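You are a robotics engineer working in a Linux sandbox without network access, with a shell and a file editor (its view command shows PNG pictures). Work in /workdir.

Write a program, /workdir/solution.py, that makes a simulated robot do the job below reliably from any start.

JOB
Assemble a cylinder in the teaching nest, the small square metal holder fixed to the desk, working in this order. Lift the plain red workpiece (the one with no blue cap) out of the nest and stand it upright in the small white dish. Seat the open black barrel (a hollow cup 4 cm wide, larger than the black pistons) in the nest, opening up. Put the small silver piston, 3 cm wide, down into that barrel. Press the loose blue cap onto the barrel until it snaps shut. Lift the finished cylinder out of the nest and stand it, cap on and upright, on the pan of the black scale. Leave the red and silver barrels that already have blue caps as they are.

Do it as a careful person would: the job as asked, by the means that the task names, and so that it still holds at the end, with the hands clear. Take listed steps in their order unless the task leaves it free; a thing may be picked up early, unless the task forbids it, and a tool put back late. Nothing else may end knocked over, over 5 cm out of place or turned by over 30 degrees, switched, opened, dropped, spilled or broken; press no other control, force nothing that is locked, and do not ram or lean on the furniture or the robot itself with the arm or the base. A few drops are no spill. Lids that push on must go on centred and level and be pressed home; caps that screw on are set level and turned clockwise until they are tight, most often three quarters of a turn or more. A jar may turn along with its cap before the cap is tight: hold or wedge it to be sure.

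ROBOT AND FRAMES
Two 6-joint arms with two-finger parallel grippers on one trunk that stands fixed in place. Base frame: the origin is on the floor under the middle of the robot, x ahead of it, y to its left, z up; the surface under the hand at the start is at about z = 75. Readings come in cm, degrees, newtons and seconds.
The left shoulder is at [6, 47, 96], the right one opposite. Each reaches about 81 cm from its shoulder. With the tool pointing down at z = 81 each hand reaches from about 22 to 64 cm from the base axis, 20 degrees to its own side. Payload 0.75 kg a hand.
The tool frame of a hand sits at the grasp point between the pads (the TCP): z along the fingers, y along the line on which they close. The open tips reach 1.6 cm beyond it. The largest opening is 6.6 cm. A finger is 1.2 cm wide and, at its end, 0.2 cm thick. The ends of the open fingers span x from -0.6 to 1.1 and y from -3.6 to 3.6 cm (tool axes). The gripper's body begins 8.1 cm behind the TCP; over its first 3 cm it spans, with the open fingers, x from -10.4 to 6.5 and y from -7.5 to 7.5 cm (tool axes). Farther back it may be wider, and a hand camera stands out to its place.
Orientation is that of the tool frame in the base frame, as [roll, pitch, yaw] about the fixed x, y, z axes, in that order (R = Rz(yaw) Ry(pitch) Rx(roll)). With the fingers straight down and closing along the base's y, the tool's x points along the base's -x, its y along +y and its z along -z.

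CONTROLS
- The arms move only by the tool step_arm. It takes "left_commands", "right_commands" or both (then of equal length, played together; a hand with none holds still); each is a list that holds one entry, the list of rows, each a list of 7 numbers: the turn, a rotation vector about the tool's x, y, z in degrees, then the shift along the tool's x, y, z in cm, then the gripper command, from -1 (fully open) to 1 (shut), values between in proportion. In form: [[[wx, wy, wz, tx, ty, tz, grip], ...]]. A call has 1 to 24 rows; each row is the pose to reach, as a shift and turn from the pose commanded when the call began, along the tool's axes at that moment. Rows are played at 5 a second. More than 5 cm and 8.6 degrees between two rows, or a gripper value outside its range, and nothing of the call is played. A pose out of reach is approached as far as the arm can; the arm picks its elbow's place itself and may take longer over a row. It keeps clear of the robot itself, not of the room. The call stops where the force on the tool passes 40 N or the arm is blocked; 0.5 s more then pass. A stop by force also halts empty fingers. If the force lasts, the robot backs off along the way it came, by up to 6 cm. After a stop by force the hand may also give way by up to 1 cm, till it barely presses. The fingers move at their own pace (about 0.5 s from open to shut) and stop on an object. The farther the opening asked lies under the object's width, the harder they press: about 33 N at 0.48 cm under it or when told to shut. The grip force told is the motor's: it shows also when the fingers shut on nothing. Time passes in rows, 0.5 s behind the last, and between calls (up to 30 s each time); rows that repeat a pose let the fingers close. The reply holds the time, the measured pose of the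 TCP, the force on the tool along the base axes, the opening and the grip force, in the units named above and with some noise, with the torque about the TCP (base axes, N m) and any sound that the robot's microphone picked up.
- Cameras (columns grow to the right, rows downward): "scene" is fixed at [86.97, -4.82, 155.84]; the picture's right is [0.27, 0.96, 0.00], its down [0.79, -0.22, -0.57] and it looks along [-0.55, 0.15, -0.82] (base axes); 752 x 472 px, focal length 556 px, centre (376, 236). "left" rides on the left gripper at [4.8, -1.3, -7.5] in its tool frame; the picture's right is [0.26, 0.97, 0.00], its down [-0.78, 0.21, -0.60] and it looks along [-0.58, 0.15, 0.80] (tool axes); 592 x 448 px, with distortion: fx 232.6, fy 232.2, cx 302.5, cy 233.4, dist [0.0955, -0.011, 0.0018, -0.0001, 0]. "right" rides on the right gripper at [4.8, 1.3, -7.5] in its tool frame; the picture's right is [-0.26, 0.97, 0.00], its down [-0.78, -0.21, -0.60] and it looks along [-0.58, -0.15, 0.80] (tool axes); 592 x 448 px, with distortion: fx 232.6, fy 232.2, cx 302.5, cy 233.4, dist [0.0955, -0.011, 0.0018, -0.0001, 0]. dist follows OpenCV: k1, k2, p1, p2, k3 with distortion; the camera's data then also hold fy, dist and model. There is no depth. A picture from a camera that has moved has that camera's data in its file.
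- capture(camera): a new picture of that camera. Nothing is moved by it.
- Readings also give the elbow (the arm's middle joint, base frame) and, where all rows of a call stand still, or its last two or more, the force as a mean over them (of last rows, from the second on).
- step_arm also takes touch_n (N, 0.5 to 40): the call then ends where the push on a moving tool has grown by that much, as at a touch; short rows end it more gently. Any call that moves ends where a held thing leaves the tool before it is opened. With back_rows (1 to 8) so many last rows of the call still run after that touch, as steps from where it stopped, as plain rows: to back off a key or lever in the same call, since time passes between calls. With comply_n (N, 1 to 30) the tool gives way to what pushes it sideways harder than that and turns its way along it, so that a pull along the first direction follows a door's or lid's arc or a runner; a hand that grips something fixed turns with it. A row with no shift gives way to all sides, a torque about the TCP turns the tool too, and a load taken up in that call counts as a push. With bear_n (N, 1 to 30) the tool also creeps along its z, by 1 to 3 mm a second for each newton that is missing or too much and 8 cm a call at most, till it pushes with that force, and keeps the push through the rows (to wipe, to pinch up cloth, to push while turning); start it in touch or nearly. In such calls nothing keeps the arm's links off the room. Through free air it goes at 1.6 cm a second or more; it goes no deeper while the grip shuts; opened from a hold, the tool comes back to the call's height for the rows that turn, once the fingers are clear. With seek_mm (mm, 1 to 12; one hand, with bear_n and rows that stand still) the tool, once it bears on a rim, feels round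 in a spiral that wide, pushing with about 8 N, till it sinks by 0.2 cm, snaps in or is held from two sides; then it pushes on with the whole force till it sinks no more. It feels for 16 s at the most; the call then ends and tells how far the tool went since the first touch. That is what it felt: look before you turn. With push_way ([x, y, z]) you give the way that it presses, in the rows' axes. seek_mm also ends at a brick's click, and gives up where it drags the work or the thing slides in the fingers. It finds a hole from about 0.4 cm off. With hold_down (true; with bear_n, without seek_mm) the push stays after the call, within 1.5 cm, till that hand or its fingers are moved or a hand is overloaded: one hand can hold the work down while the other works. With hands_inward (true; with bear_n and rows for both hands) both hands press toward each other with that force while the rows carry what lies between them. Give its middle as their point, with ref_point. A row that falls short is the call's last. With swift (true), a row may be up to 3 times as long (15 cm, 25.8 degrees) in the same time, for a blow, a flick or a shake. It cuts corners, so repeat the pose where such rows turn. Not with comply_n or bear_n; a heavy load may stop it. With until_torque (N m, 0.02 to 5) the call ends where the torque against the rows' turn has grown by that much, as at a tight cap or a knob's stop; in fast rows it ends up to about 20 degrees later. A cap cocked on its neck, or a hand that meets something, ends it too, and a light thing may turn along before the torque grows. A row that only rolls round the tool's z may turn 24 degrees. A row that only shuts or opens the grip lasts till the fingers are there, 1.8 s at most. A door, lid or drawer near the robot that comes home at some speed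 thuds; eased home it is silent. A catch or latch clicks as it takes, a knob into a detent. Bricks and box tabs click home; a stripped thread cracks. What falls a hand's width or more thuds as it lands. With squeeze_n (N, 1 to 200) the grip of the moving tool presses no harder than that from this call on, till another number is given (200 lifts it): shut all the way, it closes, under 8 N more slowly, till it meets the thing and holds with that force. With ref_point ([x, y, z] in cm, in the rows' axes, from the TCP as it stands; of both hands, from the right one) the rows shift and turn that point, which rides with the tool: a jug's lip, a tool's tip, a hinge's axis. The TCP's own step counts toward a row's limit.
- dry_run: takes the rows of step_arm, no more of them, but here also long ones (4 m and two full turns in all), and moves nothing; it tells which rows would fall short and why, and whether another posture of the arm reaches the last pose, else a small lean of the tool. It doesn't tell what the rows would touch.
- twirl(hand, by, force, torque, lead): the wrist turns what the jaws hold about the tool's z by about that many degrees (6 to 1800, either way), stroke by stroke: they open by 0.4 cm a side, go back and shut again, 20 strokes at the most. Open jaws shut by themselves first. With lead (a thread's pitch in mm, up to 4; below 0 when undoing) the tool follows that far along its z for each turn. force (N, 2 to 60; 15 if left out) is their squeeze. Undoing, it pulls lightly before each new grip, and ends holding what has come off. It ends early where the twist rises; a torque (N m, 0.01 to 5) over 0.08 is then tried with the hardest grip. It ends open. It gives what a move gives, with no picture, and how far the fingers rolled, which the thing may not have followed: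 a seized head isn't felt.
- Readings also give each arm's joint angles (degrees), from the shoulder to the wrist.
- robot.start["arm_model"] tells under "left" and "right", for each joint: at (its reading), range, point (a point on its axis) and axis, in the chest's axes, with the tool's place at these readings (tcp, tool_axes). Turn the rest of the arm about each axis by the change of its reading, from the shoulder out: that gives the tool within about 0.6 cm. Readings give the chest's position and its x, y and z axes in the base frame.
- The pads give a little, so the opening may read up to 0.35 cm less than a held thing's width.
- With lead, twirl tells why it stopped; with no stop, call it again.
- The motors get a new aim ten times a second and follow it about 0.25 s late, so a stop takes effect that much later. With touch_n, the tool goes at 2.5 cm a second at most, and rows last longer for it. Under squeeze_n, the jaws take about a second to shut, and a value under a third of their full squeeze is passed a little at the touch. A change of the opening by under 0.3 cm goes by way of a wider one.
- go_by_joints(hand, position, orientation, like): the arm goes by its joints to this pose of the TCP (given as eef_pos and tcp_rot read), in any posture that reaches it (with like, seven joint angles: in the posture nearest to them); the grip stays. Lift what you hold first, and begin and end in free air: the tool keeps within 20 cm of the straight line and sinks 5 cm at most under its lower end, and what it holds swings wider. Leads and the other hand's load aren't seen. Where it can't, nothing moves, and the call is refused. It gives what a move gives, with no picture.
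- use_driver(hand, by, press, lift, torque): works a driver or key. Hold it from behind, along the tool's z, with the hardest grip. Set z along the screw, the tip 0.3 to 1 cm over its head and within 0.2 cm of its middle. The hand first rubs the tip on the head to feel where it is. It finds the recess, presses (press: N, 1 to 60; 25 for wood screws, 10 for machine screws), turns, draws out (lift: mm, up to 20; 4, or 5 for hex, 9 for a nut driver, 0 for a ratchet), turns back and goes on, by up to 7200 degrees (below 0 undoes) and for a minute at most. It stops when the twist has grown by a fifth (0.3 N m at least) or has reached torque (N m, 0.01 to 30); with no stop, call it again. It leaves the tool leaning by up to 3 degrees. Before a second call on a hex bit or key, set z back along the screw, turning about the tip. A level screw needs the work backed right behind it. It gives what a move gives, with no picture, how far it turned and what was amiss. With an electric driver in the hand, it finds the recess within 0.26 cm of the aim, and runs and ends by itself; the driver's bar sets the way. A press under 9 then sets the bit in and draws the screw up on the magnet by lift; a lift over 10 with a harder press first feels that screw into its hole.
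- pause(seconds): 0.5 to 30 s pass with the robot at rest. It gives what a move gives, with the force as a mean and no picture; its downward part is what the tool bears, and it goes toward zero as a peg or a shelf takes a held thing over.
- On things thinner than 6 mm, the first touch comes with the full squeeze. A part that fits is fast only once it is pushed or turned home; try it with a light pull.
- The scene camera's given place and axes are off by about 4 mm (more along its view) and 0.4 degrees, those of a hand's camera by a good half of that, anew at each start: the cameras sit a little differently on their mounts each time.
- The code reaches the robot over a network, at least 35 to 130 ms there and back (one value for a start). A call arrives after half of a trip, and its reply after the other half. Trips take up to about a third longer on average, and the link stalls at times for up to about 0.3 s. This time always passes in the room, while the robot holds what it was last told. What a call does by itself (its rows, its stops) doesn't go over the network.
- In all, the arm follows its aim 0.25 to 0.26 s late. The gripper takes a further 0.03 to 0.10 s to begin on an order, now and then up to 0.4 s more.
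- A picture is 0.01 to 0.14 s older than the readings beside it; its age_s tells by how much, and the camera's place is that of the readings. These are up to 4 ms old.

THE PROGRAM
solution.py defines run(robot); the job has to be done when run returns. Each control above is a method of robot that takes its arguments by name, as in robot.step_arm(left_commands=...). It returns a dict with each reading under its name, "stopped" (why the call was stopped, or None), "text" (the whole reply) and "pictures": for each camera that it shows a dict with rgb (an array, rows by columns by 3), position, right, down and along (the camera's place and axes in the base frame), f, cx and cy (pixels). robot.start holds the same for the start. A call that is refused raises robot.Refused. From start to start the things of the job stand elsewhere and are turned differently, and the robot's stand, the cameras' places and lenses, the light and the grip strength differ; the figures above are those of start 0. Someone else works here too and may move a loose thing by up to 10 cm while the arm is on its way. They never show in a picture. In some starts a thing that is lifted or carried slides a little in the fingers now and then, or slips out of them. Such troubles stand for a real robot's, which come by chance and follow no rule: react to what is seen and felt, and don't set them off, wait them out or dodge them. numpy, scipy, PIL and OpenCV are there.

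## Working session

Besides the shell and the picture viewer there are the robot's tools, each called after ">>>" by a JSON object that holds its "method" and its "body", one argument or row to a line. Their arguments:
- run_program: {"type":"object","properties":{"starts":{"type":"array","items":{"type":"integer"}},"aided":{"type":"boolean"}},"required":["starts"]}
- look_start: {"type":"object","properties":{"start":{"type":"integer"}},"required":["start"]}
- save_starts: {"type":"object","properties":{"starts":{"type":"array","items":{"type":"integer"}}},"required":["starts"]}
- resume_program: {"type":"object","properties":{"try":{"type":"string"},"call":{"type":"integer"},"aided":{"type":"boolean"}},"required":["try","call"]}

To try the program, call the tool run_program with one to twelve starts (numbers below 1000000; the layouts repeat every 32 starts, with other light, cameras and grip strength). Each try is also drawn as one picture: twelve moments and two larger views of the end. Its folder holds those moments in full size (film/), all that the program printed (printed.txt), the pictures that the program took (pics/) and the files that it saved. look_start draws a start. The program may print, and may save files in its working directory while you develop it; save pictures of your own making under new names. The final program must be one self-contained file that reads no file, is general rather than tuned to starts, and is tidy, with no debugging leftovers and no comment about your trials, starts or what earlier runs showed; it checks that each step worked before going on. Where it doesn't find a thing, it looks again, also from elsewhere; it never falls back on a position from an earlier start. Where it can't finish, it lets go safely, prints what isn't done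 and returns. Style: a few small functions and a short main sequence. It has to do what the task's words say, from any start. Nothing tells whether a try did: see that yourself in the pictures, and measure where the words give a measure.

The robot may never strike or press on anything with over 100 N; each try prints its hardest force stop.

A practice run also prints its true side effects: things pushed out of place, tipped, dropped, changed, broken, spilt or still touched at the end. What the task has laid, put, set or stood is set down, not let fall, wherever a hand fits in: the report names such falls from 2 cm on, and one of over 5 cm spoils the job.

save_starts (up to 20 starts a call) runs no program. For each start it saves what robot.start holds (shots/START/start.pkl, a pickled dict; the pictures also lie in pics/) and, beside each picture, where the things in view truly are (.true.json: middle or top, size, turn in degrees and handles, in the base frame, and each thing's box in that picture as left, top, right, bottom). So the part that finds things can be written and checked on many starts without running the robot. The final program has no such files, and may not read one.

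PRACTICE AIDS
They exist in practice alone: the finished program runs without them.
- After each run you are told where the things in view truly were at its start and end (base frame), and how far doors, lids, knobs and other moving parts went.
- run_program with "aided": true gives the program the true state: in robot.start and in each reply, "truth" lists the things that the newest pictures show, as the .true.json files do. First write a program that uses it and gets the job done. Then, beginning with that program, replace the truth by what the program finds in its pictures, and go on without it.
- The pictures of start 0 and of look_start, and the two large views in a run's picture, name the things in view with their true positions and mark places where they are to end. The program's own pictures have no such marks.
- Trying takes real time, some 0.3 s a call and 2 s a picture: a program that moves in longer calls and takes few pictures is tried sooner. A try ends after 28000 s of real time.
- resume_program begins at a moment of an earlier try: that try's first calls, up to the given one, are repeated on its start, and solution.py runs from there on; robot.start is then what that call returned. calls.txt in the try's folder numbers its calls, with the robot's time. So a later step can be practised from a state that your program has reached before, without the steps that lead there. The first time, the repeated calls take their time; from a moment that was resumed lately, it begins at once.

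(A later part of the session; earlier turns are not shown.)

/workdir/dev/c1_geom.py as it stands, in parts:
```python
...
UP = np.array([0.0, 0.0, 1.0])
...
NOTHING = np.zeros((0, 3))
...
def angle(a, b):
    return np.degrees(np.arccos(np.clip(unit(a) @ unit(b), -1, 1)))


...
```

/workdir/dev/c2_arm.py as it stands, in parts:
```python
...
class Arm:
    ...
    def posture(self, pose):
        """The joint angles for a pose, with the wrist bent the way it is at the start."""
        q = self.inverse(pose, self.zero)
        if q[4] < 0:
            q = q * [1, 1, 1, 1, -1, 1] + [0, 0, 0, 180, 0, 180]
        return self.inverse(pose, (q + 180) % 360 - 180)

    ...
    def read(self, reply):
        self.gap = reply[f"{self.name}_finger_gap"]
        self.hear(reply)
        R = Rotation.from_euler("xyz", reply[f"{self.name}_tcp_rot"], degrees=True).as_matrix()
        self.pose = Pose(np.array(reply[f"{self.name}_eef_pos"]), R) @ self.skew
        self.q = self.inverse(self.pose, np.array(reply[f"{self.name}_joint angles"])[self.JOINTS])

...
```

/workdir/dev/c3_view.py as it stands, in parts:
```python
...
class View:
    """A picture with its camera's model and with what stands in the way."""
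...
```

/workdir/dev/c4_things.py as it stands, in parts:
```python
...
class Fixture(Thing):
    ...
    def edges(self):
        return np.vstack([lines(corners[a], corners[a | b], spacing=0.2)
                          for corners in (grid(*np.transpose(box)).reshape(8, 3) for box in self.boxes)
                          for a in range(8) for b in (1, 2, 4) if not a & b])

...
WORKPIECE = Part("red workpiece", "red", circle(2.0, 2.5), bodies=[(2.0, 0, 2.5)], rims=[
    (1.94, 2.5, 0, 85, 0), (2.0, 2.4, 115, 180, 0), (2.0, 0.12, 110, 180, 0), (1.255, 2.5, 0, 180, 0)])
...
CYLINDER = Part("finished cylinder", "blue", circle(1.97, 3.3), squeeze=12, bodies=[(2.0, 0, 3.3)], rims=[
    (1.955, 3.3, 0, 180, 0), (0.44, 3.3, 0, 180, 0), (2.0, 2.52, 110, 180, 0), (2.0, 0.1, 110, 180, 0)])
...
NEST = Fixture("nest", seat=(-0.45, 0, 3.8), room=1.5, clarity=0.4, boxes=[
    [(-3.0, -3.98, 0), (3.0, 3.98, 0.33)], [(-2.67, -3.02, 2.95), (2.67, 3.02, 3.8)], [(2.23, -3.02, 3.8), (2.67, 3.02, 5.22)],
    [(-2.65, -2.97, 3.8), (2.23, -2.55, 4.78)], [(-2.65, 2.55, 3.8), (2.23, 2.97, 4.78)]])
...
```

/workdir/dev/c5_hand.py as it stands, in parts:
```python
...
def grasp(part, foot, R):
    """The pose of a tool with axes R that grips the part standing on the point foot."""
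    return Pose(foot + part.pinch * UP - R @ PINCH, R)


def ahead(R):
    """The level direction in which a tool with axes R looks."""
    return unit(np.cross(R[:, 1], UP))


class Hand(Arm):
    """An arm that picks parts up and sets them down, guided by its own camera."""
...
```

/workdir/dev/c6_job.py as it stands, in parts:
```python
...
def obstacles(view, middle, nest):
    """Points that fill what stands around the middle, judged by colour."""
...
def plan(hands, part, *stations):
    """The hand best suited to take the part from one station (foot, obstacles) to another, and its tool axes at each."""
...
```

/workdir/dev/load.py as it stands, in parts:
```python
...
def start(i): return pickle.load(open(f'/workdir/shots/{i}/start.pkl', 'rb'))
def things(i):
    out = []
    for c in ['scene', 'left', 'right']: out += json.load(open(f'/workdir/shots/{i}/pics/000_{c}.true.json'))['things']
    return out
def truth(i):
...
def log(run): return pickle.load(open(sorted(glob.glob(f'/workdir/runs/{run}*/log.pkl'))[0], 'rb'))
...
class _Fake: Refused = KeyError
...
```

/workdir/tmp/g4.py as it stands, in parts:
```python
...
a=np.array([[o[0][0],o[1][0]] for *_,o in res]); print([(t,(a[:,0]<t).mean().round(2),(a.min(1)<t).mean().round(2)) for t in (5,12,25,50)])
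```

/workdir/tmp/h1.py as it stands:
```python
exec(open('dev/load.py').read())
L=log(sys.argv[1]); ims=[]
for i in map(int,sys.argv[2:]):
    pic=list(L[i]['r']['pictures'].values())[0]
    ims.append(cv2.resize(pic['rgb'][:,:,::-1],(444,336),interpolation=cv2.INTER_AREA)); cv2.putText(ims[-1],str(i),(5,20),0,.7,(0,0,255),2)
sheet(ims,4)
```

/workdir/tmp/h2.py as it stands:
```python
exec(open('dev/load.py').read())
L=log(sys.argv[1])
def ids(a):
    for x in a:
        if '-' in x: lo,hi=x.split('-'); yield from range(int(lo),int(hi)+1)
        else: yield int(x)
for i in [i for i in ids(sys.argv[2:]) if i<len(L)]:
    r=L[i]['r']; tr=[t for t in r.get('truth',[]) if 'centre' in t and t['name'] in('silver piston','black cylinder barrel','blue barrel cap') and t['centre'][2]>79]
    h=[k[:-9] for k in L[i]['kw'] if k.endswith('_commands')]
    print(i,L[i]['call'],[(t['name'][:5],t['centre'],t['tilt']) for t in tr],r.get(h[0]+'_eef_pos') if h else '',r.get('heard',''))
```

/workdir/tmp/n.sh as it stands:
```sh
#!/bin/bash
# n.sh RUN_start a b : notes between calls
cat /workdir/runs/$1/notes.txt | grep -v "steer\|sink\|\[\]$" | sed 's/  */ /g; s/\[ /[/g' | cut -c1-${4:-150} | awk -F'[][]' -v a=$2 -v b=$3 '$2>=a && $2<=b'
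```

```bash
cd /workdir && awk -F'[][]' '$2>=176 && $2<=191' runs/032_start98/notes.txt | sed 's/  */ /g' | cut -c1-150;  tmp/n.sh 032_start98 215 260 170; python3 tmp/h2.py 032_start98 214-245 | cut -c1-200 | grep -v capture; python3 - <<'E'
exec(open('dev/load.py').read())
L=log('032_start98')
for i in (187,188,189,190,215,216,217): print(i,L[i]['r'].get('left_finger_gap'),L[i]['r'].get('left_gripper_force'),L[i]['r'].get('left_ft_force'))
E
python3 tmp/h1.py 032_start98 157 160 163 179 214 218 219 220 2>&1 | tail -1
```

```text
[176] steer [-0.07 -0.05 0.17] lead [-0.04 -0.69 -0.13 0.22 -1.11 -0.23]
[177] left follow finished cylinder [47.68 -6.95 78.54] [-0.1 0.21] 0.83 skew [ 3.16 -1.91 -2.68]
[178] steer [-0.12 0.01 -0.05] lead [ 0.2 -0.53 0.6 0.76 -1. -0.81]
[179] left follow finished cylinder [47.6 -7. 78.56] [0.14 0.08] 0.81 skew [ 3.17 -1.68 -2.67]
[179] steer [-0.29 -0.05 0.03] lead [ 0.26 -0.72 0.87 0.78 -1.05 -0.74]
[180] steer [-0.2 -0.1 -0.06] lead [ 0.19 -2.78 -0.69 0.53 0.62 0.13]
[181] steer [-0.17 -0.1 -0.11] lead [ 0.21 -0.45 -0.31 0.28 0.48 0.62]
[182] steer [-0.18 -0.12 -0.11] lead [ 0.11 -0.37 -0.3 0.81 0.35 0. ]
[183] steer [-0.2 -0.1 -0.17] lead [ 0.3 -0.24 -0.45 0.02 0.36 0.36]
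[184] steer [-0.19 -0.12 -0.17] lead [ 0.14 -0.06 -0.46 0.44 0.4 0.54]
[185] steer [-0.21 -0.1 -0.18] lead [ 0.08 0.05 -0.23 1.22 0.25 -0.26]
[186] grasp [0.22 0.1 0.2 ]
[191] TROUBLE the fingers have not closed on the finished cylinder
[218] left held [2.16 0.02 3.32] [-0.59 -0.02 -0.8 ] 0.39 3.8
[218] TROUBLE the finished cylinder lies askew in the fingers
[229] TROUBLE something is in the left hand's way
[240] TROUBLE something is in the left hand's way
[251] TROUBLE something is in the left hand's way
215 step_arm [('black', [48.7, -6.0, 80.0], 0), ('silve', [48.7, -6.0, 80.2], 0), ('blue ', [48.7, -6.0, 81.6], 0)] [47.57, -6.95, 82.26] 
216 step_arm [('black', [48.7, -6.1, 80.1], 1), ('silve', [48.7, -6.1, 80.3], 1), ('blue ', [48.7, -6.0, 81.6], 1)] [47.51, -7.06, 82.29] 
217 step_arm [('black', [48.4, -6.2, 81.1], 0), ('silve', [48.5, -6.2, 81.3], 0), ('blue ', [48.4, -6.2, 82.7], 0)] [47.43, -7.13, 85.24] 
219 go_by_joints [('black', [48.5, -6.3, 81.3], 1), ('silve', [48.5, -6.3, 81.4], 1), ('blue ', [48.5, -6.3, 82.8], 1)]  
220 step_arm [('black', [48.3, -6.2, 83.0], 0), ('silve', [48.3, -6.2, 83.1], 0), ('blue ', [48.3, -6.2, 84.5], 0)] [47.39, -7.06, 87.09] 
221 step_arm [('black', [48.7, -6.1, 81.9], 1), ('silve', [48.7, -6.1, 82.0], 1), ('blue ', [48.7, -6.1, 83.4], 1)] [47.65, -7.03, 85.97] 
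222 step_arm [('black', [49.3, -6.6, 81.2], 12), ('silve', [49.2, -6.6, 81.3], 12), ('blue ', [49.0, -6.6, 82.6], 12)] [47.84, -7.57, 84.96] 
223 step_arm [('black', [49.2, -6.6, 81.0], 21), ('silve', [49.1, -6.6, 81.1], 21), ('blue ', [48.6, -6.6, 82.4], 21)] [47.53, -7.63, 84.66] 
224 step_arm [('black', [49.2, -6.7, 80.9], 22), ('silve', [49.1, -6.7, 81.1], 22), ('blue ', [48.6, -6.7, 82.3], 22)] [47.46, -7.73, 84.62] 
225 step_arm [('black', [49.1, -6.7, 80.8], 27), ('silve', [49.0, -6.7, 80.9], 27), ('blue ', [48.4, -6.7, 82.2], 27)] [47.22, -7.79, 84.49] 
226 step_arm [('black', [49.0, -6.7, 80.8], 27), ('silve', [49.0, -6.7, 80.9], 27), ('blue ', [48.4, -6.7, 82.1], 27)] [47.15, -7.92, 84.49] 
227 step_arm [('black', [49.1, -6.7, 80.8], 28), ('silve', [49.0, -6.7, 80.9], 28), ('blue ', [48.4, -6.8, 82.1], 28)] [47.11, -8.02, 84.49] 
228 step_arm [('black', [49.1, -6.8, 80.8], 29), ('silve', [49.0, -6.8, 80.9], 29), ('blue ', [48.4, -6.8, 82.2], 29)] [47.01, -8.14, 84.54] 
229 step_arm [('black', [49.1, -6.6, 80.9], 30), ('silve', [49.0, -6.6, 81.0], 30), ('blue ', [48.3, -6.7, 82.2], 30)] [47.0, -8.07, 84.58] 
230 go_by_joints [('black', [49.1, -6.6, 80.9], 30), ('silve', [49.0, -6.6, 81.0], 30), ('blue ', [48.4, -6.7, 82.2], 30)]  
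231 step_arm [('black', [49.0, -6.6, 82.6], 30), ('silve', [48.9, -6.6, 82.8], 30), ('blue ', [48.3, -6.7, 84.0], 30)] [46.94, -8.02, 86.36] 
232 step_arm [('black', [49.1, -6.0, 81.2], 20), ('silve', [49.1, -5.9, 81.3], 20), ('blue ', [48.6, -5.9, 82.6], 20)] [47.57, -6.86, 84.81] 
233 step_arm [('black', [49.4, -6.4, 81.1], 15), ('silve', [49.3, -6.4, 81.3], 15), ('blue ', [49.0, -6.4, 82.6], 15)] [47.92, -7.41, 84.81] 
234 step_arm [('black', [49.4, -6.5, 81.1], 16), ('silve', [49.3, -6.5, 81.2], 16), ('blue ', [48.9, -6.5, 82.6], 16)] [47.84, -7.47, 84.77] 
235 step_arm [('black', [49.3, -6.5, 81.1], 18), ('silve', [49.3, -6.5, 81.2], 18), ('blue ', [48.9, -6.5, 82.5], 18)] [47.74, -7.55, 84.76] 
236 step_arm [('black', [49.3, -6.5, 81.0], 20), ('silve', [49.2, -6.5, 81.1], 20), ('blue ', [48.7, -6.5, 82.4], 20)] [47.62, -7.6, 84.71] 
237 step_arm [('black', [49.2, -6.6, 81.0], 22), ('silve', [49.1, -6.6, 81.1], 22), ('blue ', [48.7, -6.6, 82.4], 22)] [47.49, -7.67, 84.64] 
238 step_arm [('black', [49.1, -6.6, 80.9], 25), ('silve', [49.0, -6.6, 81.0], 25), ('blue ', [48.5, -6.6, 82.2], 25)] [47.27, -7.72, 84.53] 
239 step_arm [('black', [49.1, -6.7, 80.8], 27), ('silve', [49.0, -6.7, 80.9], 27), ('blue ', [48.4, -6.7, 82.2], 27)] [47.17, -7.95, 84.47] 
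240 step_arm [('black', [49.1, -6.8, 80.8], 28), ('silve', [49.0, -6.8, 80.9], 28), ('blue ', [48.4, -6.8, 82.2], 29)] [47.12, -8.12, 84.5] 
241 go_by_joints [('black', [49.1, -6.9, 80.8], 28), ('silve', [49.1, -6.9, 81.0], 28), ('blue ', [48.4, -6.9, 82.2], 29)]  
242 step_arm [('black', [48.9, -6.9, 82.7], 28), ('silve', [48.9, -6.8, 82.8], 28), ('blue ', [48.2, -6.9, 84.0], 28)] [47.01, -8.07, 86.4] 
243 step_arm [('black', [49.2, -6.0, 81.2], 21), ('silve', [49.1, -6.0, 81.3], 21), ('blue ', [48.7, -5.9, 82.6], 21)] [47.65, -6.89, 84.84] 
244 step_arm [('black', [49.5, -6.4, 81.1], 16), ('silve', [49.4, -6.4, 81.3], 16), ('blue ', [49.0, -6.4, 82.6], 16)] [47.93, -7.43, 84.81] 
245 step_arm [('black', [49.4, -6.5, 81.1], 17), ('silve', [49.3, -6.5, 81.2], 17), ('blue ', [48.9, -6.5, 82.6], 17)] [47.84, -7.49, 84.76] 
187 5.6 0.1 [4.9, -5.0, -2.0]
188 4.9 10.0 [2.6, -2.4, -2.9]
189 4.87 11.4 [7.1, -7.1, -1.8]
190 5.25 0.1 [10.1, -11.1, -1.4]
215 5.6 0.1 [1.1, -2.7, -1.3]
216 3.89 11.1 [-2.3, 3.3, -0.7]
217 3.8 11.5 [5.6, -10.6, -8.1]
IndexError: list index out of range
```

```bash
cd /workdir && cat > tmp/k1.py <<'E'
exec(open('dev/load.py').read())
import re,os
for d in sorted(glob.glob('runs/02[58]_start*')+glob.glob('runs/03*_start*')):
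    if not os.path.exists(d+'/notes.txt') or not os.path.exists(d+'/log.pkl'): continue
    N=open(d+'/notes.txt').read().split('\n'); L=None; cur=None
    for k,l in enumerate(N):
        if m:=re.match(r'\[(\d+)\] plan (finished cylinder|red workpiece) (\w+) \[\(.*\), \(',l): cur=m[2],m[3]
        if (m:=re.match(r'\[(\d+)\] grasp \[(.*)\]',l)) and cur:
            L=L or pickle.load(open(d+'/log.pkl','rb')); i=int(m[1]); h=cur[1]
            r=L[i+1]['r']; 
            if h+'_tcp_rot' not in r: cur=None; continue
            R=Rotation.from_euler('xyz',r[h+'_tcp_rot'],degrees=True).as_matrix(); a=ahead(R)
            steers=0
            for x in N[k-1::-1]:
                if 'steer' not in x: break
                steers+=1
            tr=[t for t in r['truth'] if 'centre' in t and t['name']==('red workpiece' if 'red' in cur[0] else 'black cylinder barrel')]
            ne=[t['top'] for e in L for t in e['r'].get('truth',[]) if 'nest' in t['name'] and 'top' in t][:1]
            if tr and tr[0]['centre'][2]>79.5 and 'cyl' in cur[0]:
                print(os.path.basename(d),cur[0][-8:],h[0],'head %4.0f lean %2.0f'%(np.degrees(np.arctan2(a[1],a[0])),angle(R[:,2],-UP)),'off',(np.array(tr[0]['centre'])-ne[0])[:2],np.array(m[2].split(),float),steers,L[i+2]['r'].get(h+'_finger_gap'),L[i+2]['r'].get('heard',''))
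            cur=None
E
python3 tmp/k1.py
```

```text
025_start1 cylinder l head  -51 lean 37 off [0.1 0.4] [ 0.01 -0.03  0.14] 5 4.1 
025_start15 cylinder l head  -52 lean 23 off [0.1 0.5] [0.09 0.1  0.01] 1 3.94 
025_start16 cylinder l head  -52 lean 38 off [-0.1  0.5] [-0.04 -0.02 -0.06] 2 3.98 
025_start17 cylinder l head  -49 lean 27 off [-0.1  0.5] [ 0.11 -0.08 -0.  ] 1 4.14 
025_start18 cylinder l head  -49 lean 28 off [-0.1  0.5] [-0.   -0.02 -0.01] 1 3.89 
025_start19 cylinder l head  -49 lean 17 off [0.  0.5] [ 0.08 -0.03  0.01] 1 3.96 
025_start2 cylinder l head  -52 lean 33 off [0.2 0.5] [ 0.07 -0.    0.15] 7 3.96 
025_start3 cylinder l head  -66 lean 40 off [0.  0.5] [-0.02 -0.04  0.13] 1 3.9 
025_start6 cylinder l head  -50 lean 47 off [0.1 0.5] [ 0.06 -0.06  0.12] 5 4.01 
025_start7 cylinder l head  -48 lean 27 off [0.  0.5] [ 0.09  0.01 -0.03] 1 3.96 
025_start8 cylinder l head  -66 lean 40 off [0.1 0.5] [-0.01 -0.02  0.14] 1 3.98 
028_start32 cylinder l head  -46 lean 22 off [0.2 0.3] [-0.02 -0.02  0.  ] 1 3.96 
028_start34 cylinder l head  -67 lean 38 off [0.  0.5] [-0.04  0.06  0.13] 1 3.96 
028_start36 cylinder l head  -46 lean 24 off [0.  0.5] [-0.   -0.09 -0.07] 1 4.09 
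028_start38 cylinder l head  -33 lean 48 off [0.2 0.5] [ 0.09 -0.06  0.02] 1 3.93 
028_start39 cylinder l head  -49 lean 27 off [0.1 0.5] [-0.09 -0.09 -0.03] 1 4.09 
028_start43 cylinder l head  -33 lean 32 off [0.  0.4] [-0.06  0.02 -0.1 ] 2 3.95 
028_start44 cylinder l head  -52 lean 24 off [0.2 0.4] [ 0.1  -0.02  0.08] 3 3.95 
028_start45 cylinder l head  -49 lean 26 off [0.1 0.4] [ 0.09 -0.07  0.05] 1 3.96 
028_start46 cylinder l head  -64 lean 42 off [0.2 0.5] [-0.04  0.05  0.11] 3 3.96 
028_start46 cylinder l head  -49 lean 43 off [-0.8 -0.4] [0.02 0.06 0.06] 2 3.94 
028_start49 cylinder l head  -49 lean 27 off [0.1 0.4] [ 0.02 -0.03  0.09] 2 3.98 
028_start50 cylinder l head  -48 lean 27 off [0.1 0.4] [0.03 0.02 0.06] 4 3.94 
028_start51 cylinder l head  -49 lean 11 off [0.1 0.4] [-0.   -0.03  0.02] 1 4.16 
028_start51 cylinder l head   -4 lean 16 off [0.1 0.4] [ 0.08  0.05 -0.03] 2 3.87 
030_start66 cylinder l head  -67 lean 38 off [0.  0.5] [0.02 0.07 0.06] 2 3.92 
030_start68 cylinder l head  -46 lean 24 off [0.  0.4] [-0.03  0.04 -0.05] 2 3.94 
030_start68 cylinder l head  -46 lean 23 off [0.  0.2] [-0.07 -0.08 -0.04] 1 3.94 
030_start72 cylinder l head  -67 lean 40 off [0.1 0.4] [0.1  0.01 0.01] 2 3.94 
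030_start74 cylinder l head  -51 lean 33 off [0.1 0.5] [ 0.08 -0.04  0.1 ] 1 3.98 
030_start74 cylinder l head  -50 lean 33 off [0.  0.4] [0.15 0.   0.19] 7 3.98 
031_start102 cylinder l head  -34 lean 48 off [0.1 0.5] [-0.   -0.05  0.03] 4 3.94 
031_start79 cylinder l head  -51 lean 23 off [0.1 0.5] [-0.02 -0.07  0.12] 2 3.93 
031_start96 cylinder l head  -45 lean 22 off [0.1 0.4] [-0.06  0.06 -0.09] 1 3.88 pop
031_start96 cylinder l head  -45 lean 22 off [0.1 0.3] [-0.01 -0.04  0.  ] 1 3.91 
032_start100 cylinder l head  -46 lean 24 off [0.1 0.5] [ 0.07 -0.1   0.02] 1 3.92 
032_start101 cylinder l head  -48 lean 27 off [0.  0.5] [ 0.03 -0.09 -0.05] 1 3.89 
032_start102 cylinder l head  -33 lean 48 off [0.  0.5] [ 0.05  0.01 -0.09] 1 3.94 
032_start103 cylinder l head  -48 lean 26 off [0.1 0.5] [-0.01 -0.03  0.12] 2 3.95 
032_start104 cylinder l head  -53 lean 39 off [0.1 0.4] [ 0.08 -0.08  0.09] 1 3.95 
032_start105 cylinder l head  -52 lean 23 off [0.1 0.5] [ 0.05 -0.05  0.12] 2 3.92 
032_start106 cylinder l head  -52 lean 40 off [0.  0.5] [ 0.01 -0.01  0.1 ] 4 3.96 
032_start107 cylinder l head  -48 lean 28 off [0.  0.5] [ 0.02 -0.03 -0.1 ] 2 3.88 
032_start108 cylinder l head  -52 lean 23 off [0.  0.5] [-0.07 -0.01 -0.04] 3 3.96 
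032_start81 cylinder l head  -48 lean 27 off [0.1 0.5] [-0.02 -0.03  0.11] 2 3.94 
032_start98 cylinder l head  -64 lean 39 off [0.1 0.5] [0.22 0.1  0.2 ] 7 4.9 
032_start98 cylinder l head  -36 lean 42 off [0.2 0.5] [ 0.08  0.04 -0.08] 1 3.89 
032_start99 cylinder l head  -52 lean 40 off [0.2 0.5] [ 0.05 -0.03  0.06] 4 3.96 
```

```bash
cd /workdir && cat > tmp/k2.py <<'E'
import re,glob,os,numpy as np
np.set_printoptions(suppress=True,precision=2)
n=0
for d in sorted(glob.glob('runs/02[3-9]_start*')+glob.glob('runs/03*_start*')):
    if not os.path.exists(d+'/notes.txt'): continue
    prev=None; part=None
    for l in open(d+'/notes.txt'):
        if m:=re.match(r'\[\d+\] (plan|righting) (\D*?) (left|right)',l): part=m[2]; mode=m[1]
        if ' grasp ' in l: prev='g'; n+=1
        if m:=re.match(r'\[(\d+)\] \w+ held \[(.*?)\] \[(.*?)\] ([\d.]+) ([\d.]+)',l):
            p=np.array(m[2].split(),float); a=np.array(m[3].split(),float)
            h=(np.array([0.3,0,1.1])-p)@a
            ref={'silver piston':1.55,'loose blue cap':1.0}.get(part,2.0) if prev=='g' else prev
            if mode=='plan' and ref is not None and abs(h-ref)>0.3: print(os.path.basename(d),m[1],part,'lift' if prev=='g' else 'later','%.2f -> %.2f'%(ref,h),m[4],m[5])
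            prev=h
print(n)
E
python3 tmp/k2.py; sed -i "s/and 'cyl' in cur\[0\]/and sys.argv[1] in cur[0]/" tmp/k1.py; python3 tmp/k1.py red | awk '{print}' | cut -c1-110 | awk 'NR%1==0' | grep -v " 1 3\.[89][0-9]* $" | head -40; python3 - <<'E'
exec(open('dev/load.py').read())
for t in things(0):
    if 'size' in t and ('barrel' in t['name'] or 'workp' in t['name']): print(t['name'],t['size'])
E
```

```text
023_start1 133 loose blue cap lift 1.00 -> 1.33 0.95 3.87
023_start10 64 black barrel later 2.00 -> 2.38 0.75 3.81
023_start14 22 red workpiece later 1.84 -> 2.32 0.89 3.84
023_start2 75 red workpiece later 2.05 -> 2.52 0.82 3.83
023_start2 149 silver piston lift 1.55 -> 1.93 0.89 0.62
023_start2 197 loose blue cap lift 1.00 -> 1.35 0.91 3.8
023_start7 167 loose blue cap lift 1.00 -> 1.35 0.98 3.89
023_start8 288 finished cylinder lift 2.00 -> 3.04 0.68 3.82
023_start8 340 finished cylinder lift 2.00 -> 2.94 0.62 3.81
023_start8 395 finished cylinder lift 2.00 -> 2.97 0.64 3.79
025_start0 133 loose blue cap lift 1.00 -> 1.68 0.96 3.75
025_start1 20 red workpiece later 2.04 -> 2.34 0.89 3.84
025_start1 137 loose blue cap lift 1.00 -> 1.34 0.94 3.87
025_start15 125 loose blue cap lift 1.00 -> 1.32 0.92 3.88
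025_start18 33 red workpiece lift 2.00 -> 2.35 0.87 3.89
025_start18 35 red workpiece later 2.35 -> 2.89 0.93 3.84
025_start19 62 black barrel later 1.91 -> 2.43 0.75 3.81
025_start19 133 loose blue cap lift 1.00 -> 1.32 0.93 3.78
025_start19 135 loose blue cap later 1.32 -> 1.79 0.9 3.78
025_start2 56 black barrel later 1.97 -> 2.74 0.83 3.78
025_start3 61 black barrel later 2.01 -> 2.95 0.79 3.76
025_start6 127 loose blue cap lift 1.00 -> 1.41 0.96 3.89
025_start7 131 loose blue cap lift 1.00 -> 1.43 0.97 3.79
025_start8 59 black barrel later 1.93 -> 2.30 0.72 3.81
026_start13 20 loose blue cap lift 1.00 -> 1.44 0.9 3.75
026_start16 22 loose blue cap lift 1.00 -> 1.35 0.94 3.89
026_start2 24 loose blue cap lift 1.00 -> 1.32 0.93 3.8
026_start9 20 loose blue cap lift 1.00 -> 1.33 0.91 3.79
027_start0 279 loose blue cap lift 1.00 -> 1.40 0.6 3.78
027_start9 237 silver piston lift 1.55 -> 1.94 0.88 0.62
028_start36 22 red workpiece later 1.95 -> 2.35 0.91 3.83
028_start36 173 loose blue cap later 0.93 -> 1.32 0.89 3.77
030_start75 24 red workpiece later 2.02 -> 2.49 0.94 3.84
031_start102 373 finished cylinder lift 2.00 -> 2.40 0.83 3.94
032_start102 141 loose blue cap later 1.22 -> 0.78 0.95 3.81
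032_start98 218 finished cylinder lift 2.00 -> 2.87 0.39 3.8
510
025_start0 orkpiece l head  -47 lean 21 off [0. 0.] [-0.05  0.04 -0.02] 3 3.84 
025_start15 orkpiece l head  -52 lean 23 off [0. 0.] [ 0.06 -0.1   0.08] 2 3.88 
025_start16 orkpiece l head  -54 lean 37 off [0. 0.] [ 0.05 -0.04  0.13] 7 3.84 
025_start18 orkpiece l head  -64 lean 36 off [0. 0.] [ 0.22 -0.05  0.41] 7 3.89 
025_start19 orkpiece l head  -50 lean 12 off [-0.6  0.5] [ 0.08 -0.08 -0.05] 3 3.87 
025_start6 orkpiece r head   40 lean 20 off [-0.4  0.3] [-0.1   0.03  0.02] 2 3.84 
028_start39 orkpiece r head   47 lean 22 off [-0.6 -0.4] [ 0.02  0.05 -0.03] 3 3.86 
028_start43 orkpiece l head  -48 lean 32 off [0. 0.] [-0.03 -0.02  0.12] 3 3.84 
028_start44 orkpiece r head   51 lean 14 off [0. 0.] [0.06 0.06 0.04] 2 3.85 
028_start46 orkpiece r head   40 lean 23 off [0. 0.] [ 0.03 -0.02 -0.08] 2 3.85 
028_start50 orkpiece l head  -33 lean 31 off [0. 0.] [-0.03 -0.13  0.05] 3 3.85 
030_start64 orkpiece l head  -46 lean 21 off [0. 0.] [ 0.05  0.07 -0.08] 2 3.85 
030_start64 orkpiece l head  -46 lean 21 off [ 0.1 -0.2] [-0.07  0.07 -0.07] 2 3.85 
030_start65 orkpiece r head   44 lean 13 off [0. 0.] [-0.08 -0.01  0.07] 2 3.85 
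030_start67 orkpiece r head   43 lean 17 off [0. 0.] [-0.04  0.05 -0.03] 2 3.84 
030_start68 orkpiece l head  -47 lean 24 off [0. 0.] [ 0.02 -0.07  0.09] 2 3.85 
031_start77 orkpiece r head   46 lean 30 off [0. 0.] [ 0.04 -0.07 -0.01] 3 3.86 
031_start78 orkpiece r head   41 lean 22 off [0. 0.] [-0.02 -0.02 -0.12] 2 3.84 
031_start80 orkpiece l head  -51 lean 38 off [0. 0.] [ 0.03 -0.04  0.14] 3 3.86 
031_start81 orkpiece r head   47 lean 26 off [0. 0.] [-0.    0.06  0.06] 2 3.87 
031_start82 orkpiece l head  -50 lean 33 off [0. 0.] [ 0.1  -0.08  0.26] 7 3.89 
031_start97 orkpiece r head   43 lean 13 off [-0.1  0. ] [-0.08  0.06 -0.09] 2 3.86 
032_start101 orkpiece r head   47 lean 22 off [0. 0.] [0.09 0.02 0.08] 2 3.86 
032_start106 orkpiece l head  -37 lean 39 off [0. 0.] [ 0.   -0.02 -0.03] 2 3.84 
032_start108 orkpiece r head   51 lean 14 off [0. 0.] [-0.03  0.11  0.08] 2 3.86 
032_start81 orkpiece r head   47 lean 26 off [0. 0.] [-0.04 -0.05  0.04] 2 3.87 
red workpiece [4.0, 4.0, 2.5]
black cylinder barrel [4.0, 4.0, 2.5]
black cylinder barrel [3.0, 3.0]
blue barrel cap [3.9, 3.9, 1.1]
blue barrel cap [3.9, 3.9, 1.1]
red cylinder barrel [4.0, 4.0, 2.5]
silver cylinder barrel [4.0, 4.0, 2.5]
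grey workpiece pallet [19.0, 19.0, 1.2]
red workpiece [4.0, 4.0, 2.5]
black cylinder barrel [4.0, 4.0, 2.5]
black cylinder barrel [3.0, 3.0]
blue barrel cap [3.9, 3.9, 1.1]
blue barrel cap [3.9, 3.9, 1.1]
red cylinder barrel [4.0, 4.0, 2.5]
silver cylinder barrel [4.0, 4.0, 2.5]
grey workpiece pallet [19.0, 19.0, 1.2]
red workpiece [4.0, 4.0, 2.5]
black cylinder barrel [4.0, 4.0, 2.5]
black cylinder barrel [3.0, 3.0]
blue barrel cap [3.9, 3.9, 1.1]
blue barrel cap [3.9, 3.9, 1.1]
red cylinder barrel [4.0, 4.0, 2.5]
silver cylinder barrel [4.0, 4.0, 2.5]
grey workpiece pallet [19.0, 19.0, 1.2]
```

```bash
cd /workdir && cat tmp/g2.py; cat > tmp/k3.py <<'E'
exec(open('dev/load.py').read())
WALL=NEST.edges[NEST.edges[:,2]>5]-3.8*UP
seen=set()
for i in range(20):
    r=_Fake(); r.start=start(i); hs=[Hand(r,n,[]) for n in ('left','right')]; T=truth(i); v=View(r.start['pictures']['scene'])
    N=np.array(T['teaching nest on the desk top']['top']); D=np.array(T['white weighing dish top']['top']); S=N+[8.5,19.5,-2]
    for part,src,dst in ((WORKPIECE,N,D),(CYLINDER,N+[0.1,0.5,0],S)):
        if part is CYLINDER and tuple(N) in seen: continue
        out=[]
        for near in (NOTHING,src+WALL):
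            h,R,R2=plan(hs,part,(src,near),(dst,obstacles(v,dst,N)))
            a=ahead(R); out.append('%s head %4.0f lean %2.0f %s'%(h.name[0],np.degrees(np.arctan2(a[1],a[0])),angle(R[:,2],-UP),h.posture(grasp(part,src,R))[3:].round()))
        print(i,part.name[:3],N[:2],' | '.join(out),flush=True)
    seen.add(tuple(N))
E
time python3 tmp/k3.py
```

```text
# plans on the shown layouts -> file
exec(open('dev/load.py').read())
from multiprocessing import Pool
import os
cv2.setNumThreads(1)
def one(i):
    r=_Fake(); r.start=start(i); job=Job(r); out=[]
    job.views=lambda: iter([View(r.start['pictures']['scene'])]); T=truth(i)
    cache=f'tmp/st_{i}.pkl'
    if os.path.exists(cache): st=pickle.load(open(cache,'rb'))
    else:
        st=[]
        for task,part,base,_ in STEPS:
            try:
                site,around=job.site(base); source,near=job.find(part,(job.nest,2.5)) if part is WORKPIECE else job.find(part) if part is not CYLINDER else (Pose(job.nest),NOTHING)
                st.append(((source.p,near),(site@base.seat,around)))
            except Trouble as e: st.append(None)
        pickle.dump(st,open(cache,'wb'))
    for (task,part,base,_),s in zip(STEPS,st):
        try:
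            hand,a,b=plan(job.hands,part,*s)
            d=lambda R,p:(round(angle(R[:,2],-UP)),round(float((np.degrees(np.arctan2(*ahead(R)[1::-1])-np.arctan2(*(p-hand.shoulder)[1::-1]))+180)%360-180)))
            out.append(f'{hand.name[0]}{d(a,s[0][0])}{d(b,s[1][0])}'.replace(' ',''))
        except (Trouble,TypeError) as e: out.append('--')
    return f'{i} '+' '.join(out)
with Pool(2) as P:
    for s in P.imap(one,range(20)): print(s,flush=True)Traceback (most recent call last):
  File "/workdir/tmp/k3.py", line 2, in <module>
    WALL=NEST.edges[NEST.edges[:,2]>5]-3.8*UP
         ~~~~~~~~~~~~~~~~~~~~~~~~~~~~~^~~~~~~
ValueError: operands could not be broadcast together with shapes (68,7) (3,) 

real	0m0.363s
user	0m0.502s
sys	0m0.047s
```

```bash
cd /workdir && sed -i 's/WALL=NEST.edges\[NEST.edges\[:,2\]>5\]/WALL=NEST.edges[NEST.edges[:,2]>5,:3]/' tmp/k3.py && time python3 tmp/k3.py
```

```text
0 red [48.5  3.5] l head  -46 lean 22 [-0. 44. -0.] | l head  -16 lean 22 [-16.  51.  42.]
0 fin [48.5  3.5] l head  -45 lean 22 [-0. 44. -0.] | l head  -15 lean 22 [-16.  51.  42.]
1 red [48.5 -6.5] r head   44 lean 16 [-0. 51. -0.] | r head   29 lean 16 [-6. 52. 19.]
1 fin [48.5 -6.5] l head  -66 lean 40 [ 24.  30. -35.] | l head  -36 lean 40 [-24.  30.  35.]
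2 red [48.5 -6.5] r head   44 lean 22 [ 0. 41. -0.] | r head   14 lean 22 [-17.  47.  44.]
3 red [48.5 -6.5] r head   44 lean 16 [-0. 51. -0.] | r head   29 lean 16 [-6. 52. 19.]
4 red [48.5  3.5] l head  -46 lean 22 [-0. 44. -0.] | l head  -31 lean 22 [-9. 46. 22.]
5 red [48.5 -1.5] r head   47 lean 22 [-0. 47. -0.] | r head   17 lean 28 [-22.  46.  48.]
5 fin [48.5 -1.5] l head  -48 lean 28 [-0. 40. -0.] | l head  -18 lean 34 [-30.  42.  54.]
6 red [53.5 -6.5] r head   40 lean 22 [ 0. 48. -0.] | r head   25 lean 28 [-13.  39.  26.]
6 fin [53.5 -6.5] l head  -33 lean 46 [-29.  28.  40.] | l head  -33 lean 46 [-29.  28.  40.]
7 red [48.5 -1.5] r head   47 lean 22 [-0. 47. -0.] | r head   17 lean 28 [-22.  46.  48.]
8 red [48.5 -6.5] r head   44 lean 28 [-0. 30. -0.] | r head   14 lean 28 [-25.  40.  52.]
9 red [43.5 -1.5] r head   51 lean 16 [ 0. 52. -0.] | r head   21 lean 16 [-10.  56.  38.]
9 fin [43.5 -1.5] l head  -52 lean 22 [-0. 45. -0.] | l head  -22 lean 22 [-16.  51.  42.]
10 red [48.5 -6.5] l head  -67 lean 40 [ 23.  31. -35.] | l head  -22 lean 46 [-47.  37.  68.]
11 red [48.5 -1.5] l head  -49 lean 28 [-0. 41. -0.] | l head  -19 lean 34 [-29.  42.  53.]
12 red [43.5 -1.5] r head   50 lean 22 [ 0. 41. -0.] | r head   20 lean 22 [-16.  48.  43.]
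13 red [48.5 -1.5] r head   47 lean 22 [-0. 47. -0.] | r head   17 lean 28 [-22.  46.  48.]
14 red [53.5 -6.5] r head   40 lean 22 [ 0. 48. -0.] | r head   25 lean 28 [-13.  39.  26.]
15 red [43.5 -1.5] l head  -52 lean 22 [-0. 45. -0.] | l head  -22 lean 28 [-23.  44.  49.]
16 red [48.5 -6.5] l head  -37 lean 40 [-23.  31.  35.] | r head   14 lean 40 [-52.  30.  79.]
17 red [48.5 -1.5] r head   47 lean 28 [-0. 36. -0.] | r head   17 lean 28 [-22.  46.  48.]
18 red [48.5 -1.5] l head  -64 lean 34 [ 19.  33. -31.] | l head  -19 lean 34 [-29.  42.  53.]
19 red [43.5  3.5] l head  -49 lean 10 [-0. 59. -0.] | l head  -19 lean 16 [-11.  53.  38.]
19 fin [43.5  3.5] l head  -49 lean 10 [-0. 59. -0.] | l head  -19 lean 16 [-11.  53.  39.]
real	0m46.318s
user	0m46.314s
sys	0m0.140s
```

```bash
cd /workdir && sed -i 's/:3\]-3.8\*UP/:3]-NEST.seat/; s/for near in (NOTHING,src+WALL)/for near in (src+WALL,)/' tmp/k3.py && python3 tmp/k3.py | paste - - | cut -c1-170; tmp/n.sh 032_start100 135 185 170 | grep -v held; python3 tmp/h2.py 032_start100 143-160 | cut -c1-180 | grep -v capture
```

```text
0 red [48.5  3.5] l head  -31 lean 22 [-9. 46. 22.]	0 fin [48.5  3.5] l head  -30 lean 22 [-9. 46. 22.]
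1 red [48.5 -6.5] r head   29 lean 16 [-6. 52. 19.]	1 fin [48.5 -6.5] l head  -36 lean 40 [-24.  30.  35.]
2 red [48.5 -6.5] r head   29 lean 22 [-9. 42. 23.]	3 red [48.5 -6.5] r head   29 lean 16 [-6. 52. 19.]
4 red [48.5  3.5] l head  -31 lean 22 [-9. 46. 22.]	5 red [48.5 -1.5] r head   32 lean 22 [-8. 49. 21.]
5 fin [48.5 -1.5] l head  -33 lean 28 [-12.  43.  25.]	6 red [53.5 -6.5] r head   25 lean 28 [-13.  39.  26.]
6 fin [53.5 -6.5] l head  -33 lean 46 [-29.  28.  40.]	7 red [48.5 -1.5] r head   32 lean 28 [-13.  39.  26.]
8 red [48.5 -6.5] r head   29 lean 28 [-15.  33.  29.]	9 red [43.5 -1.5] r head   36 lean 16 [-6. 53. 19.]
9 fin [43.5 -1.5] l head  -37 lean 22 [-9. 46. 22.]	10 red [48.5 -6.5] l head  -37 lean 40 [-23.  31.  35.]
11 red [48.5 -1.5] l head  -34 lean 34 [-19.  33.  31.]	12 red [43.5 -1.5] r head   20 lean 22 [-16.  48.  43.]
13 red [48.5 -1.5] r head   32 lean 22 [-8. 49. 21.]	14 red [53.5 -6.5] r head   25 lean 28 [-13.  39.  26.]
15 red [43.5 -1.5] l head  -37 lean 22 [-9. 47. 22.]	16 red [48.5 -6.5] l head  -37 lean 40 [-23.  31.  35.]
17 red [48.5 -1.5] r head   32 lean 28 [-13.  39.  26.]	18 red [48.5 -1.5] l head  -34 lean 34 [-19.  33.  31.]
19 red [43.5  3.5] l head  -34 lean 10 [-3. 60. 17.]	19 fin [43.5  3.5] l head  -34 lean 16 [-6. 49. 20.]
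[143] press 8 [0.02 0.02 -0.2 ] ['snap']
[148] right calibrate [-0.38 -0.22 -0. ] 0.87
[148] right measure finished cylinder [48.6 4.34 78.86] [-0.2 -0.59] 0.75
[148] inspect finished cylinder [0.37 0.26 0.12]
[151] sight scale [(0.87, 0.87, [56.9, 23.1, 75.2])]
[152] sight finished cylinder [(0.56, 0.56, [48.3, 4.3, 78.8])]
[152] plan finished cylinder left [(0.5, 22, [44.0, 44.0, 71.0, 6.0, 42.0, -4.0]), (0.5, 22, [24.0, 39.0, 85.0, 7.0, 33.0, -6.0])]
[154] left measure finished cylinder [48.82 3.98 79.38] [-0.22 -0.29] 0.77
[156] left follow finished cylinder [48.73 3.92 79.38] [-0.16 0.28] 0.74 skew [-3.05 0.58 0.97]
[158] left follow finished cylinder [48.7 3.99 79.37] [-0.01 0.11] 0.81 skew [-3.13 0.89 0.99]
[160] left follow finished cylinder [48.72 4.03 79.36] [-0.05 0.07] 0.78 skew [-3.19 0.98 1.02]
[160] grasp [0.07 -0.1 0.02]
[166] left measure scale [57.18 23.24 75.27] [-0.47 -0.07] 1.0
[171] set down [0.26 -0.09 0.08]
[176] left measure finished cylinder [57.46 23.24 77.39] [-1.54 -0.21] 0.6
[176] inspect finished cylinder [0.07 -0.03 0.29]
[176] TROUBLE the cap has not snapped shut
[179] plan finished cylinder left [(0.1, 10, [25.0, 42.0, 78.0, 4.0, 48.0, -3.0])]
[182] stray finished cylinder [55. 22.75 76.3 ] [57.12 22.92 78.85] 0.49 0.66
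[182] plan finished cylinder left [(0.1, 10, [24.0, 45.0, 71.0, 3.0, 52.0, -2.0]), (0.1, 10, [24.0, 45.0, 72.0, 3.0, 51.0, -2.0])]
[184] left measure finished cylinder [57.33 22.88 77.1 ] [-2.92 -0.39] 0.56
143 step_arm [('black', [48.6, 4.0, 80.0], 0), ('silve', [48.6, 3.9, 80.2], 0), ('blue ', [48.6, 4.0, 81.6], 0)] [47.93, 3.68, 83.09] snap
144 step_arm [('black', [48.6, 4.0, 80.1], 0), ('silve', [48.6, 4.0, 80.2], 0), ('blue ', [48.6, 4.0, 81.6], 0)] [47.93, 3.7, 83.12] 
145 step_arm [('black', [48.6, 4.0, 80.0], 0), ('silve', [48.6, 4.0, 80.2], 0), ('blue ', [48.6, 4.0, 81.6], 0)] [47.92, 3.7, 83.12] 
146 step_arm [('black', [48.6, 4.0, 80.0], 0), ('silve', [48.6, 4.0, 80.2], 0), ('blue ', [48.6, 4.0, 81.6], 0)] [47.89, 3.65, 86.07] 
147 step_arm [('black', [48.6, 4.0, 80.0], 0), ('silve', [48.6, 4.0, 80.2], 0), ('blue ', [48.6, 4.0, 81.6], 0)] [46.42, 1.83, 86.52] 
149 step_arm [('black', [48.6, 4.0, 80.0], 0), ('silve', [48.6, 4.0, 80.2], 0), ('blue ', [48.6, 4.0, 81.6], 0)] [35.25, -33.82, 97.81] 
150 step_arm [('black', [48.6, 4.0, 80.0], 0), ('silve', [48.6, 4.0, 80.2], 0), ('blue ', [48.6, 4.0, 81.6], 0)] [35.23, -33.83, 97.8] 
153 step_arm [('black', [48.6, 4.0, 80.0], 0), ('silve', [48.6, 4.0, 80.2], 0), ('blue ', [48.6, 4.0, 81.6], 0)] [47.42, 5.41, 87.33] 
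155 step_arm [('black', [48.6, 4.0, 80.0], 0), ('blue ', [48.6, 4.0, 81.6], 0)] [48.69, 4.14, 85.59] 
157 step_arm [('black', [48.6, 4.0, 80.0], 0), ('blue ', [48.6, 4.0, 81.6], 0)] [48.58, 3.89, 83.76] 
159 step_arm [('black', [48.6, 4.0, 80.0], 0), ('blue ', [48.6, 4.0, 81.6], 0)] [48.69, 3.98, 82.55] 
```

```bash
cd /workdir && python3 - <<'E'
exec(open('dev/load.py').read())
import os
for d in sorted(glob.glob('runs/02[5-9]_start*')+glob.glob('runs/03*_start*')):
    if not os.path.exists(d+'/log.pkl'): continue
    L=pickle.load(open(d+'/log.pkl','rb'))
    for i,e in enumerate(L):
        if 'pop' in str(e['r'].get('heard')):
            h=[k[:-9] for k in e['kw'] if k.endswith('_commands')]
            print(os.path.basename(d),i,e['r']['heard'],h,e['kw'].get('squeeze_n'),[(l['r'].get(h[0]+'_finger_gap'),l['r'].get(h[0]+'_gripper_force')) for l in L[i-1:i+2]] if h else '')
E
python3 tmp/h2.py 032_start100 160-176 | cut -c1-180 | grep -v capture; tmp/n.sh 032_start100 184 207 170 | grep -v held
```

```text
025_start19 181 pop ['left'] 12 [(3.9, 10.8), (3.84, 11.2), (3.84, 10.7)]
027_start0 550 pop ['left'] 12 [(None, None), (3.87, 10.0), (3.84, 10.0)]
031_start96 172 pop ['left'] 12 [(5.58, 0.0), (3.88, 10.4), (3.88, 10.4)]
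031_start96 199 pop ['left'] 12 [(None, None), (0.0, 11.1), (None, None)]
032_start100 172 pop ['left'] 12 [(3.92, 9.4), (3.92, 9.4), (5.2, 0.0)]
032_start101 147 pop ['right'] 200.0 [(3.8, 33.3), (3.8, 32.8), (5.21, 0.1)]
161 step_arm [('black', [48.6, 4.0, 80.0], 0), ('blue ', [48.6, 4.0, 81.6], 0)] [48.7, 3.99, 82.57] 
162 step_arm [('black', [48.6, 4.0, 80.1], 0), ('blue ', [48.6, 4.0, 81.6], 0)] [48.76, 3.94, 82.6] 
163 step_arm [('black', [48.6, 4.0, 82.8], 1), ('blue ', [48.6, 4.0, 84.3], 1)] [48.67, 4.01, 85.34] 
165 step_arm [('black', [57.8, 22.2, 82.2], 0), ('blue ', [57.8, 22.2, 83.7], 0)] [57.97, 22.47, 84.54] 
167 step_arm [('black', [57.5, 22.7, 79.4], 0), ('blue ', [57.5, 22.7, 80.9], 0)] [57.65, 23.06, 81.72] 
168 step_arm [('blue ', [57.3, 22.8, 80.3], 0)] [57.51, 23.13, 81.16] 
169 step_arm [('blue ', [57.3, 22.8, 80.0], 1)] [57.46, 23.15, 80.8] 
170 step_arm [('blue ', [57.2, 22.9, 79.6], 0)] [57.38, 23.19, 80.4] 
171 step_arm [('blue ', [57.3, 22.8, 79.6], 0)] [57.47, 23.14, 80.34] 
172 step_arm [('blue ', [57.3, 22.8, 79.7], 1)] [57.46, 23.16, 80.37] pop
173 step_arm [('blue ', [57.3, 22.9, 79.7], 0)] [57.49, 23.21, 80.39] 
174 step_arm [('blue ', [57.3, 22.9, 79.7], 0)] [57.59, 23.19, 83.4] 
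175 step_arm [('blue ', [57.3, 22.9, 79.7], 0)] [56.04, 23.79, 85.74] 
[184] left measure finished cylinder [57.33 22.88 77.1 ] [-2.92 -0.39] 0.56
[186] left follow finished cylinder [56.99 22.91 77.14] [0.94 0.2 ] 0.52 skew [-0.88 4.85 0.29]
[188] left follow finished cylinder [57.1 22.98 77.19] [2.52 -0.41] 0.51 skew [-1.44 4.08 0.42]
[190] left follow finished cylinder [57.29 22.87 77.14] [0.58 0.81] 0.65 skew [-2.13 1.63 0.61]
[190] grasp [-0.04 0.04 -0.07]
[199] press 8 [-0. 0.01 -0.29] ['snap', 'pop', 'snap']
[202] TROUBLE the cap had to be pressed on again
[205] left measure finished cylinder [57.52 23.38 77.17] [0.5 -0.28] 0.67
[205] inspect finished cylinder [0.43 0.1 0.12]
[207] sight scale [(0.87, 0.87, [56.9, 23.1, 75.2])]
[207] base scale [0.71 0.28 0.19]
```

```bash
cd /workdir && python3 tmp/h2.py 032_start101 140-165 | cut -c1-180 | grep -v capture; tmp/n.sh 032_start101 138 165 170 | grep -v held; cat dev/e9.py | head -40
```

```text
140 step_arm [('black', [48.6, -1.0, 80.2], 4), ('silve', [48.6, -1.0, 80.3], 4), ('blue ', [48.8, -0.8, 81.9], 10)] [48.69, -0.79, 83.25] 
141 step_arm [('black', [48.6, -1.1, 80.0], 0), ('silve', [48.6, -1.1, 80.2], 0), ('blue ', [48.6, -1.1, 81.7], 0)] [48.76, -0.73, 83.29] 
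142 step_arm [('black', [48.6, -1.1, 80.0], 0), ('silve', [48.6, -1.1, 80.2], 0), ('blue ', [48.6, -1.1, 81.7], 0)] [48.55, -0.82, 83.25] 
143 step_arm [('black', [48.6, -1.1, 80.0], 0), ('silve', [48.6, -1.1, 80.2], 0), ('blue ', [48.6, -1.1, 81.7], 0)] [48.59, -1.03, 83.63] 
144 step_arm [('black', [48.6, -1.1, 80.0], 0), ('silve', [48.6, -1.1, 80.2], 0), ('blue ', [48.6, -1.1, 81.7], 0)] [48.53, -0.92, 83.52] 
145 step_arm [('black', [48.6, -1.1, 80.0], 0), ('silve', [48.6, -1.1, 80.2], 0), ('blue ', [48.6, -1.1, 81.7], 0)] [48.47, -0.96, 83.32] 
146 step_arm [('black', [48.5, -1.1, 80.1], 0), ('silve', [48.5, -1.1, 80.2], 0), ('blue ', [48.5, -1.1, 81.6], 0)] [48.5, -0.99, 83.12] snap
147 step_arm [('black', [48.5, -1.1, 80.0], 0), ('silve', [48.5, -1.1, 80.2], 0), ('blue ', [48.5, -1.1, 81.6], 0)] [48.5, -0.99, 83.13] pop
148 step_arm [('black', [48.5, -1.0, 80.0], 0), ('silve', [48.5, -1.0, 80.2], 0), ('blue ', [48.5, -1.1, 81.5], 0)] [48.46, -0.96, 83.14] snap
149 step_arm [('black', [48.5, -1.0, 80.0], 0), ('silve', [48.5, -1.0, 80.2], 0), ('blue ', [48.5, -1.1, 81.5], 0)] [48.41, -0.98, 86.04] 
150 step_arm [('black', [48.5, -1.0, 80.0], 0), ('silve', [48.5, -1.0, 80.2], 0), ('blue ', [48.5, -1.1, 81.5], 0)] [47.68, -2.04, 86.86] 
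152 step_arm [('black', [48.5, -1.0, 80.0], 0), ('silve', [48.5, -1.0, 80.2], 0), ('blue ', [48.5, -1.1, 81.5], 0)] [35.11, -33.73, 97.88] 
153 step_arm [('black', [48.5, -1.0, 80.0], 0), ('silve', [48.5, -1.0, 80.2], 0), ('blue ', [48.5, -1.1, 81.5], 0)] [35.07, -33.78, 97.87] 
156 step_arm [('black', [48.5, -1.0, 80.0], 0), ('silve', [48.5, -1.0, 80.2], 0), ('blue ', [48.5, -1.1, 81.5], 0)] [47.3, 0.85, 86.83] 
157 step_arm [('black', [48.5, -1.0, 80.0], 0), ('silve', [48.5, -1.0, 80.2], 0), ('blue ', [48.5, -1.1, 81.5], 0)] [47.3, 0.83, 86.83] 
159 step_arm [('black', [48.5, -1.0, 80.0], 0), ('blue ', [48.5, -1.1, 81.5], 0)] [48.18, -1.03, 85.05] 
161 step_arm [('black', [48.5, -1.0, 80.0], 0), ('blue ', [48.5, -1.1, 81.5], 0)] [48.33, -1.11, 83.17] 
163 step_arm [('black', [48.5, -1.0, 80.0], 0), ('blue ', [48.5, -1.1, 81.5], 0)] [48.28, -1.09, 81.85] 
165 step_arm [('black', [48.5, -1.0, 80.0], 0), ('blue ', [48.5, -1.1, 81.5], 0)] [48.28, -1.09, 81.86] 
[151] right measure finished cylinder [48.62 -0.78 78.81] [0.13 -1.59] 0.74
[151] inspect finished cylinder [-0.02 -0.16 -0.02]
[154] sight scale [(0.73, 0.73, [58.0, 18.0, 75.2]), (0.35, 0.35, [61.6, 18.0, 75.2])]
[155] sight finished cylinder [(0.66, 0.66, [48.7, -1.0, 78.8])]
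[155] plan finished cylinder left [(1.4, 28, [48.0, 50.0, 62.0, 0.0, 40.0, -0.0]), (1.0, 28, [32.0, 43.0, 79.0, -16.0, 32.0, 29.0])]
[158] left calibrate [0.39 -0.16 -0.41] 0.98
[158] left measure finished cylinder [48.56 -1.05 78.75] [-0.88 -2.08] 0.77
[160] left follow finished cylinder [48.51 -1.28 78.79] [0.12 -0.11] 0.78 skew [1.81 -0.97 -0.95]
[162] left follow finished cylinder [48.48 -1.26 78.8 ] [-0.05 0.38] 0.78 skew [1.79 -1.13 -0.94]
[164] left follow finished cylinder [48.47 -1.22 78.77] [-0.04 0.3 ] 0.76 skew [1.6 -0.81 -0.83]
[164] grasp [0.03 -0.09 -0.05]
RESUME = ("023_start4", 173)
def tr(robot, tag, h):
    c = [t for t in robot.true("blue barrel cap") if t["centre"][2] > 79]; b = robot.true("black cylinder barrel")
    note("T", tag, h.gap, LOG[-1]["r"]["left_gripper_force"], repr(h.heard), c and (c[0]["centre"], c[0]["tilt"]), b and (b[0]["centre"], b[0]["tilt"]), h.pose @ PINCH, LOG[-1]["r"]["clock"])
    h.heard = ""
def main(robot):
    job = restored(robot, 172); h = job.hands[0]; h.part = None
    base = h.pose
    for squeeze in (4, 8, 12, 16, 20, 200):
        for dz in (0, -0.35, 0.4):
            h.settle(base + dz * UP, 0.12)
            h.squeeze = squeeze
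            h.grip(0); tr(robot, f"shut {squeeze} {dz}", h)
            h.grip(0); tr(robot, f"   more", h)
            h.grip(5.2); tr(robot, "   open", h)
run = dev(main)
```

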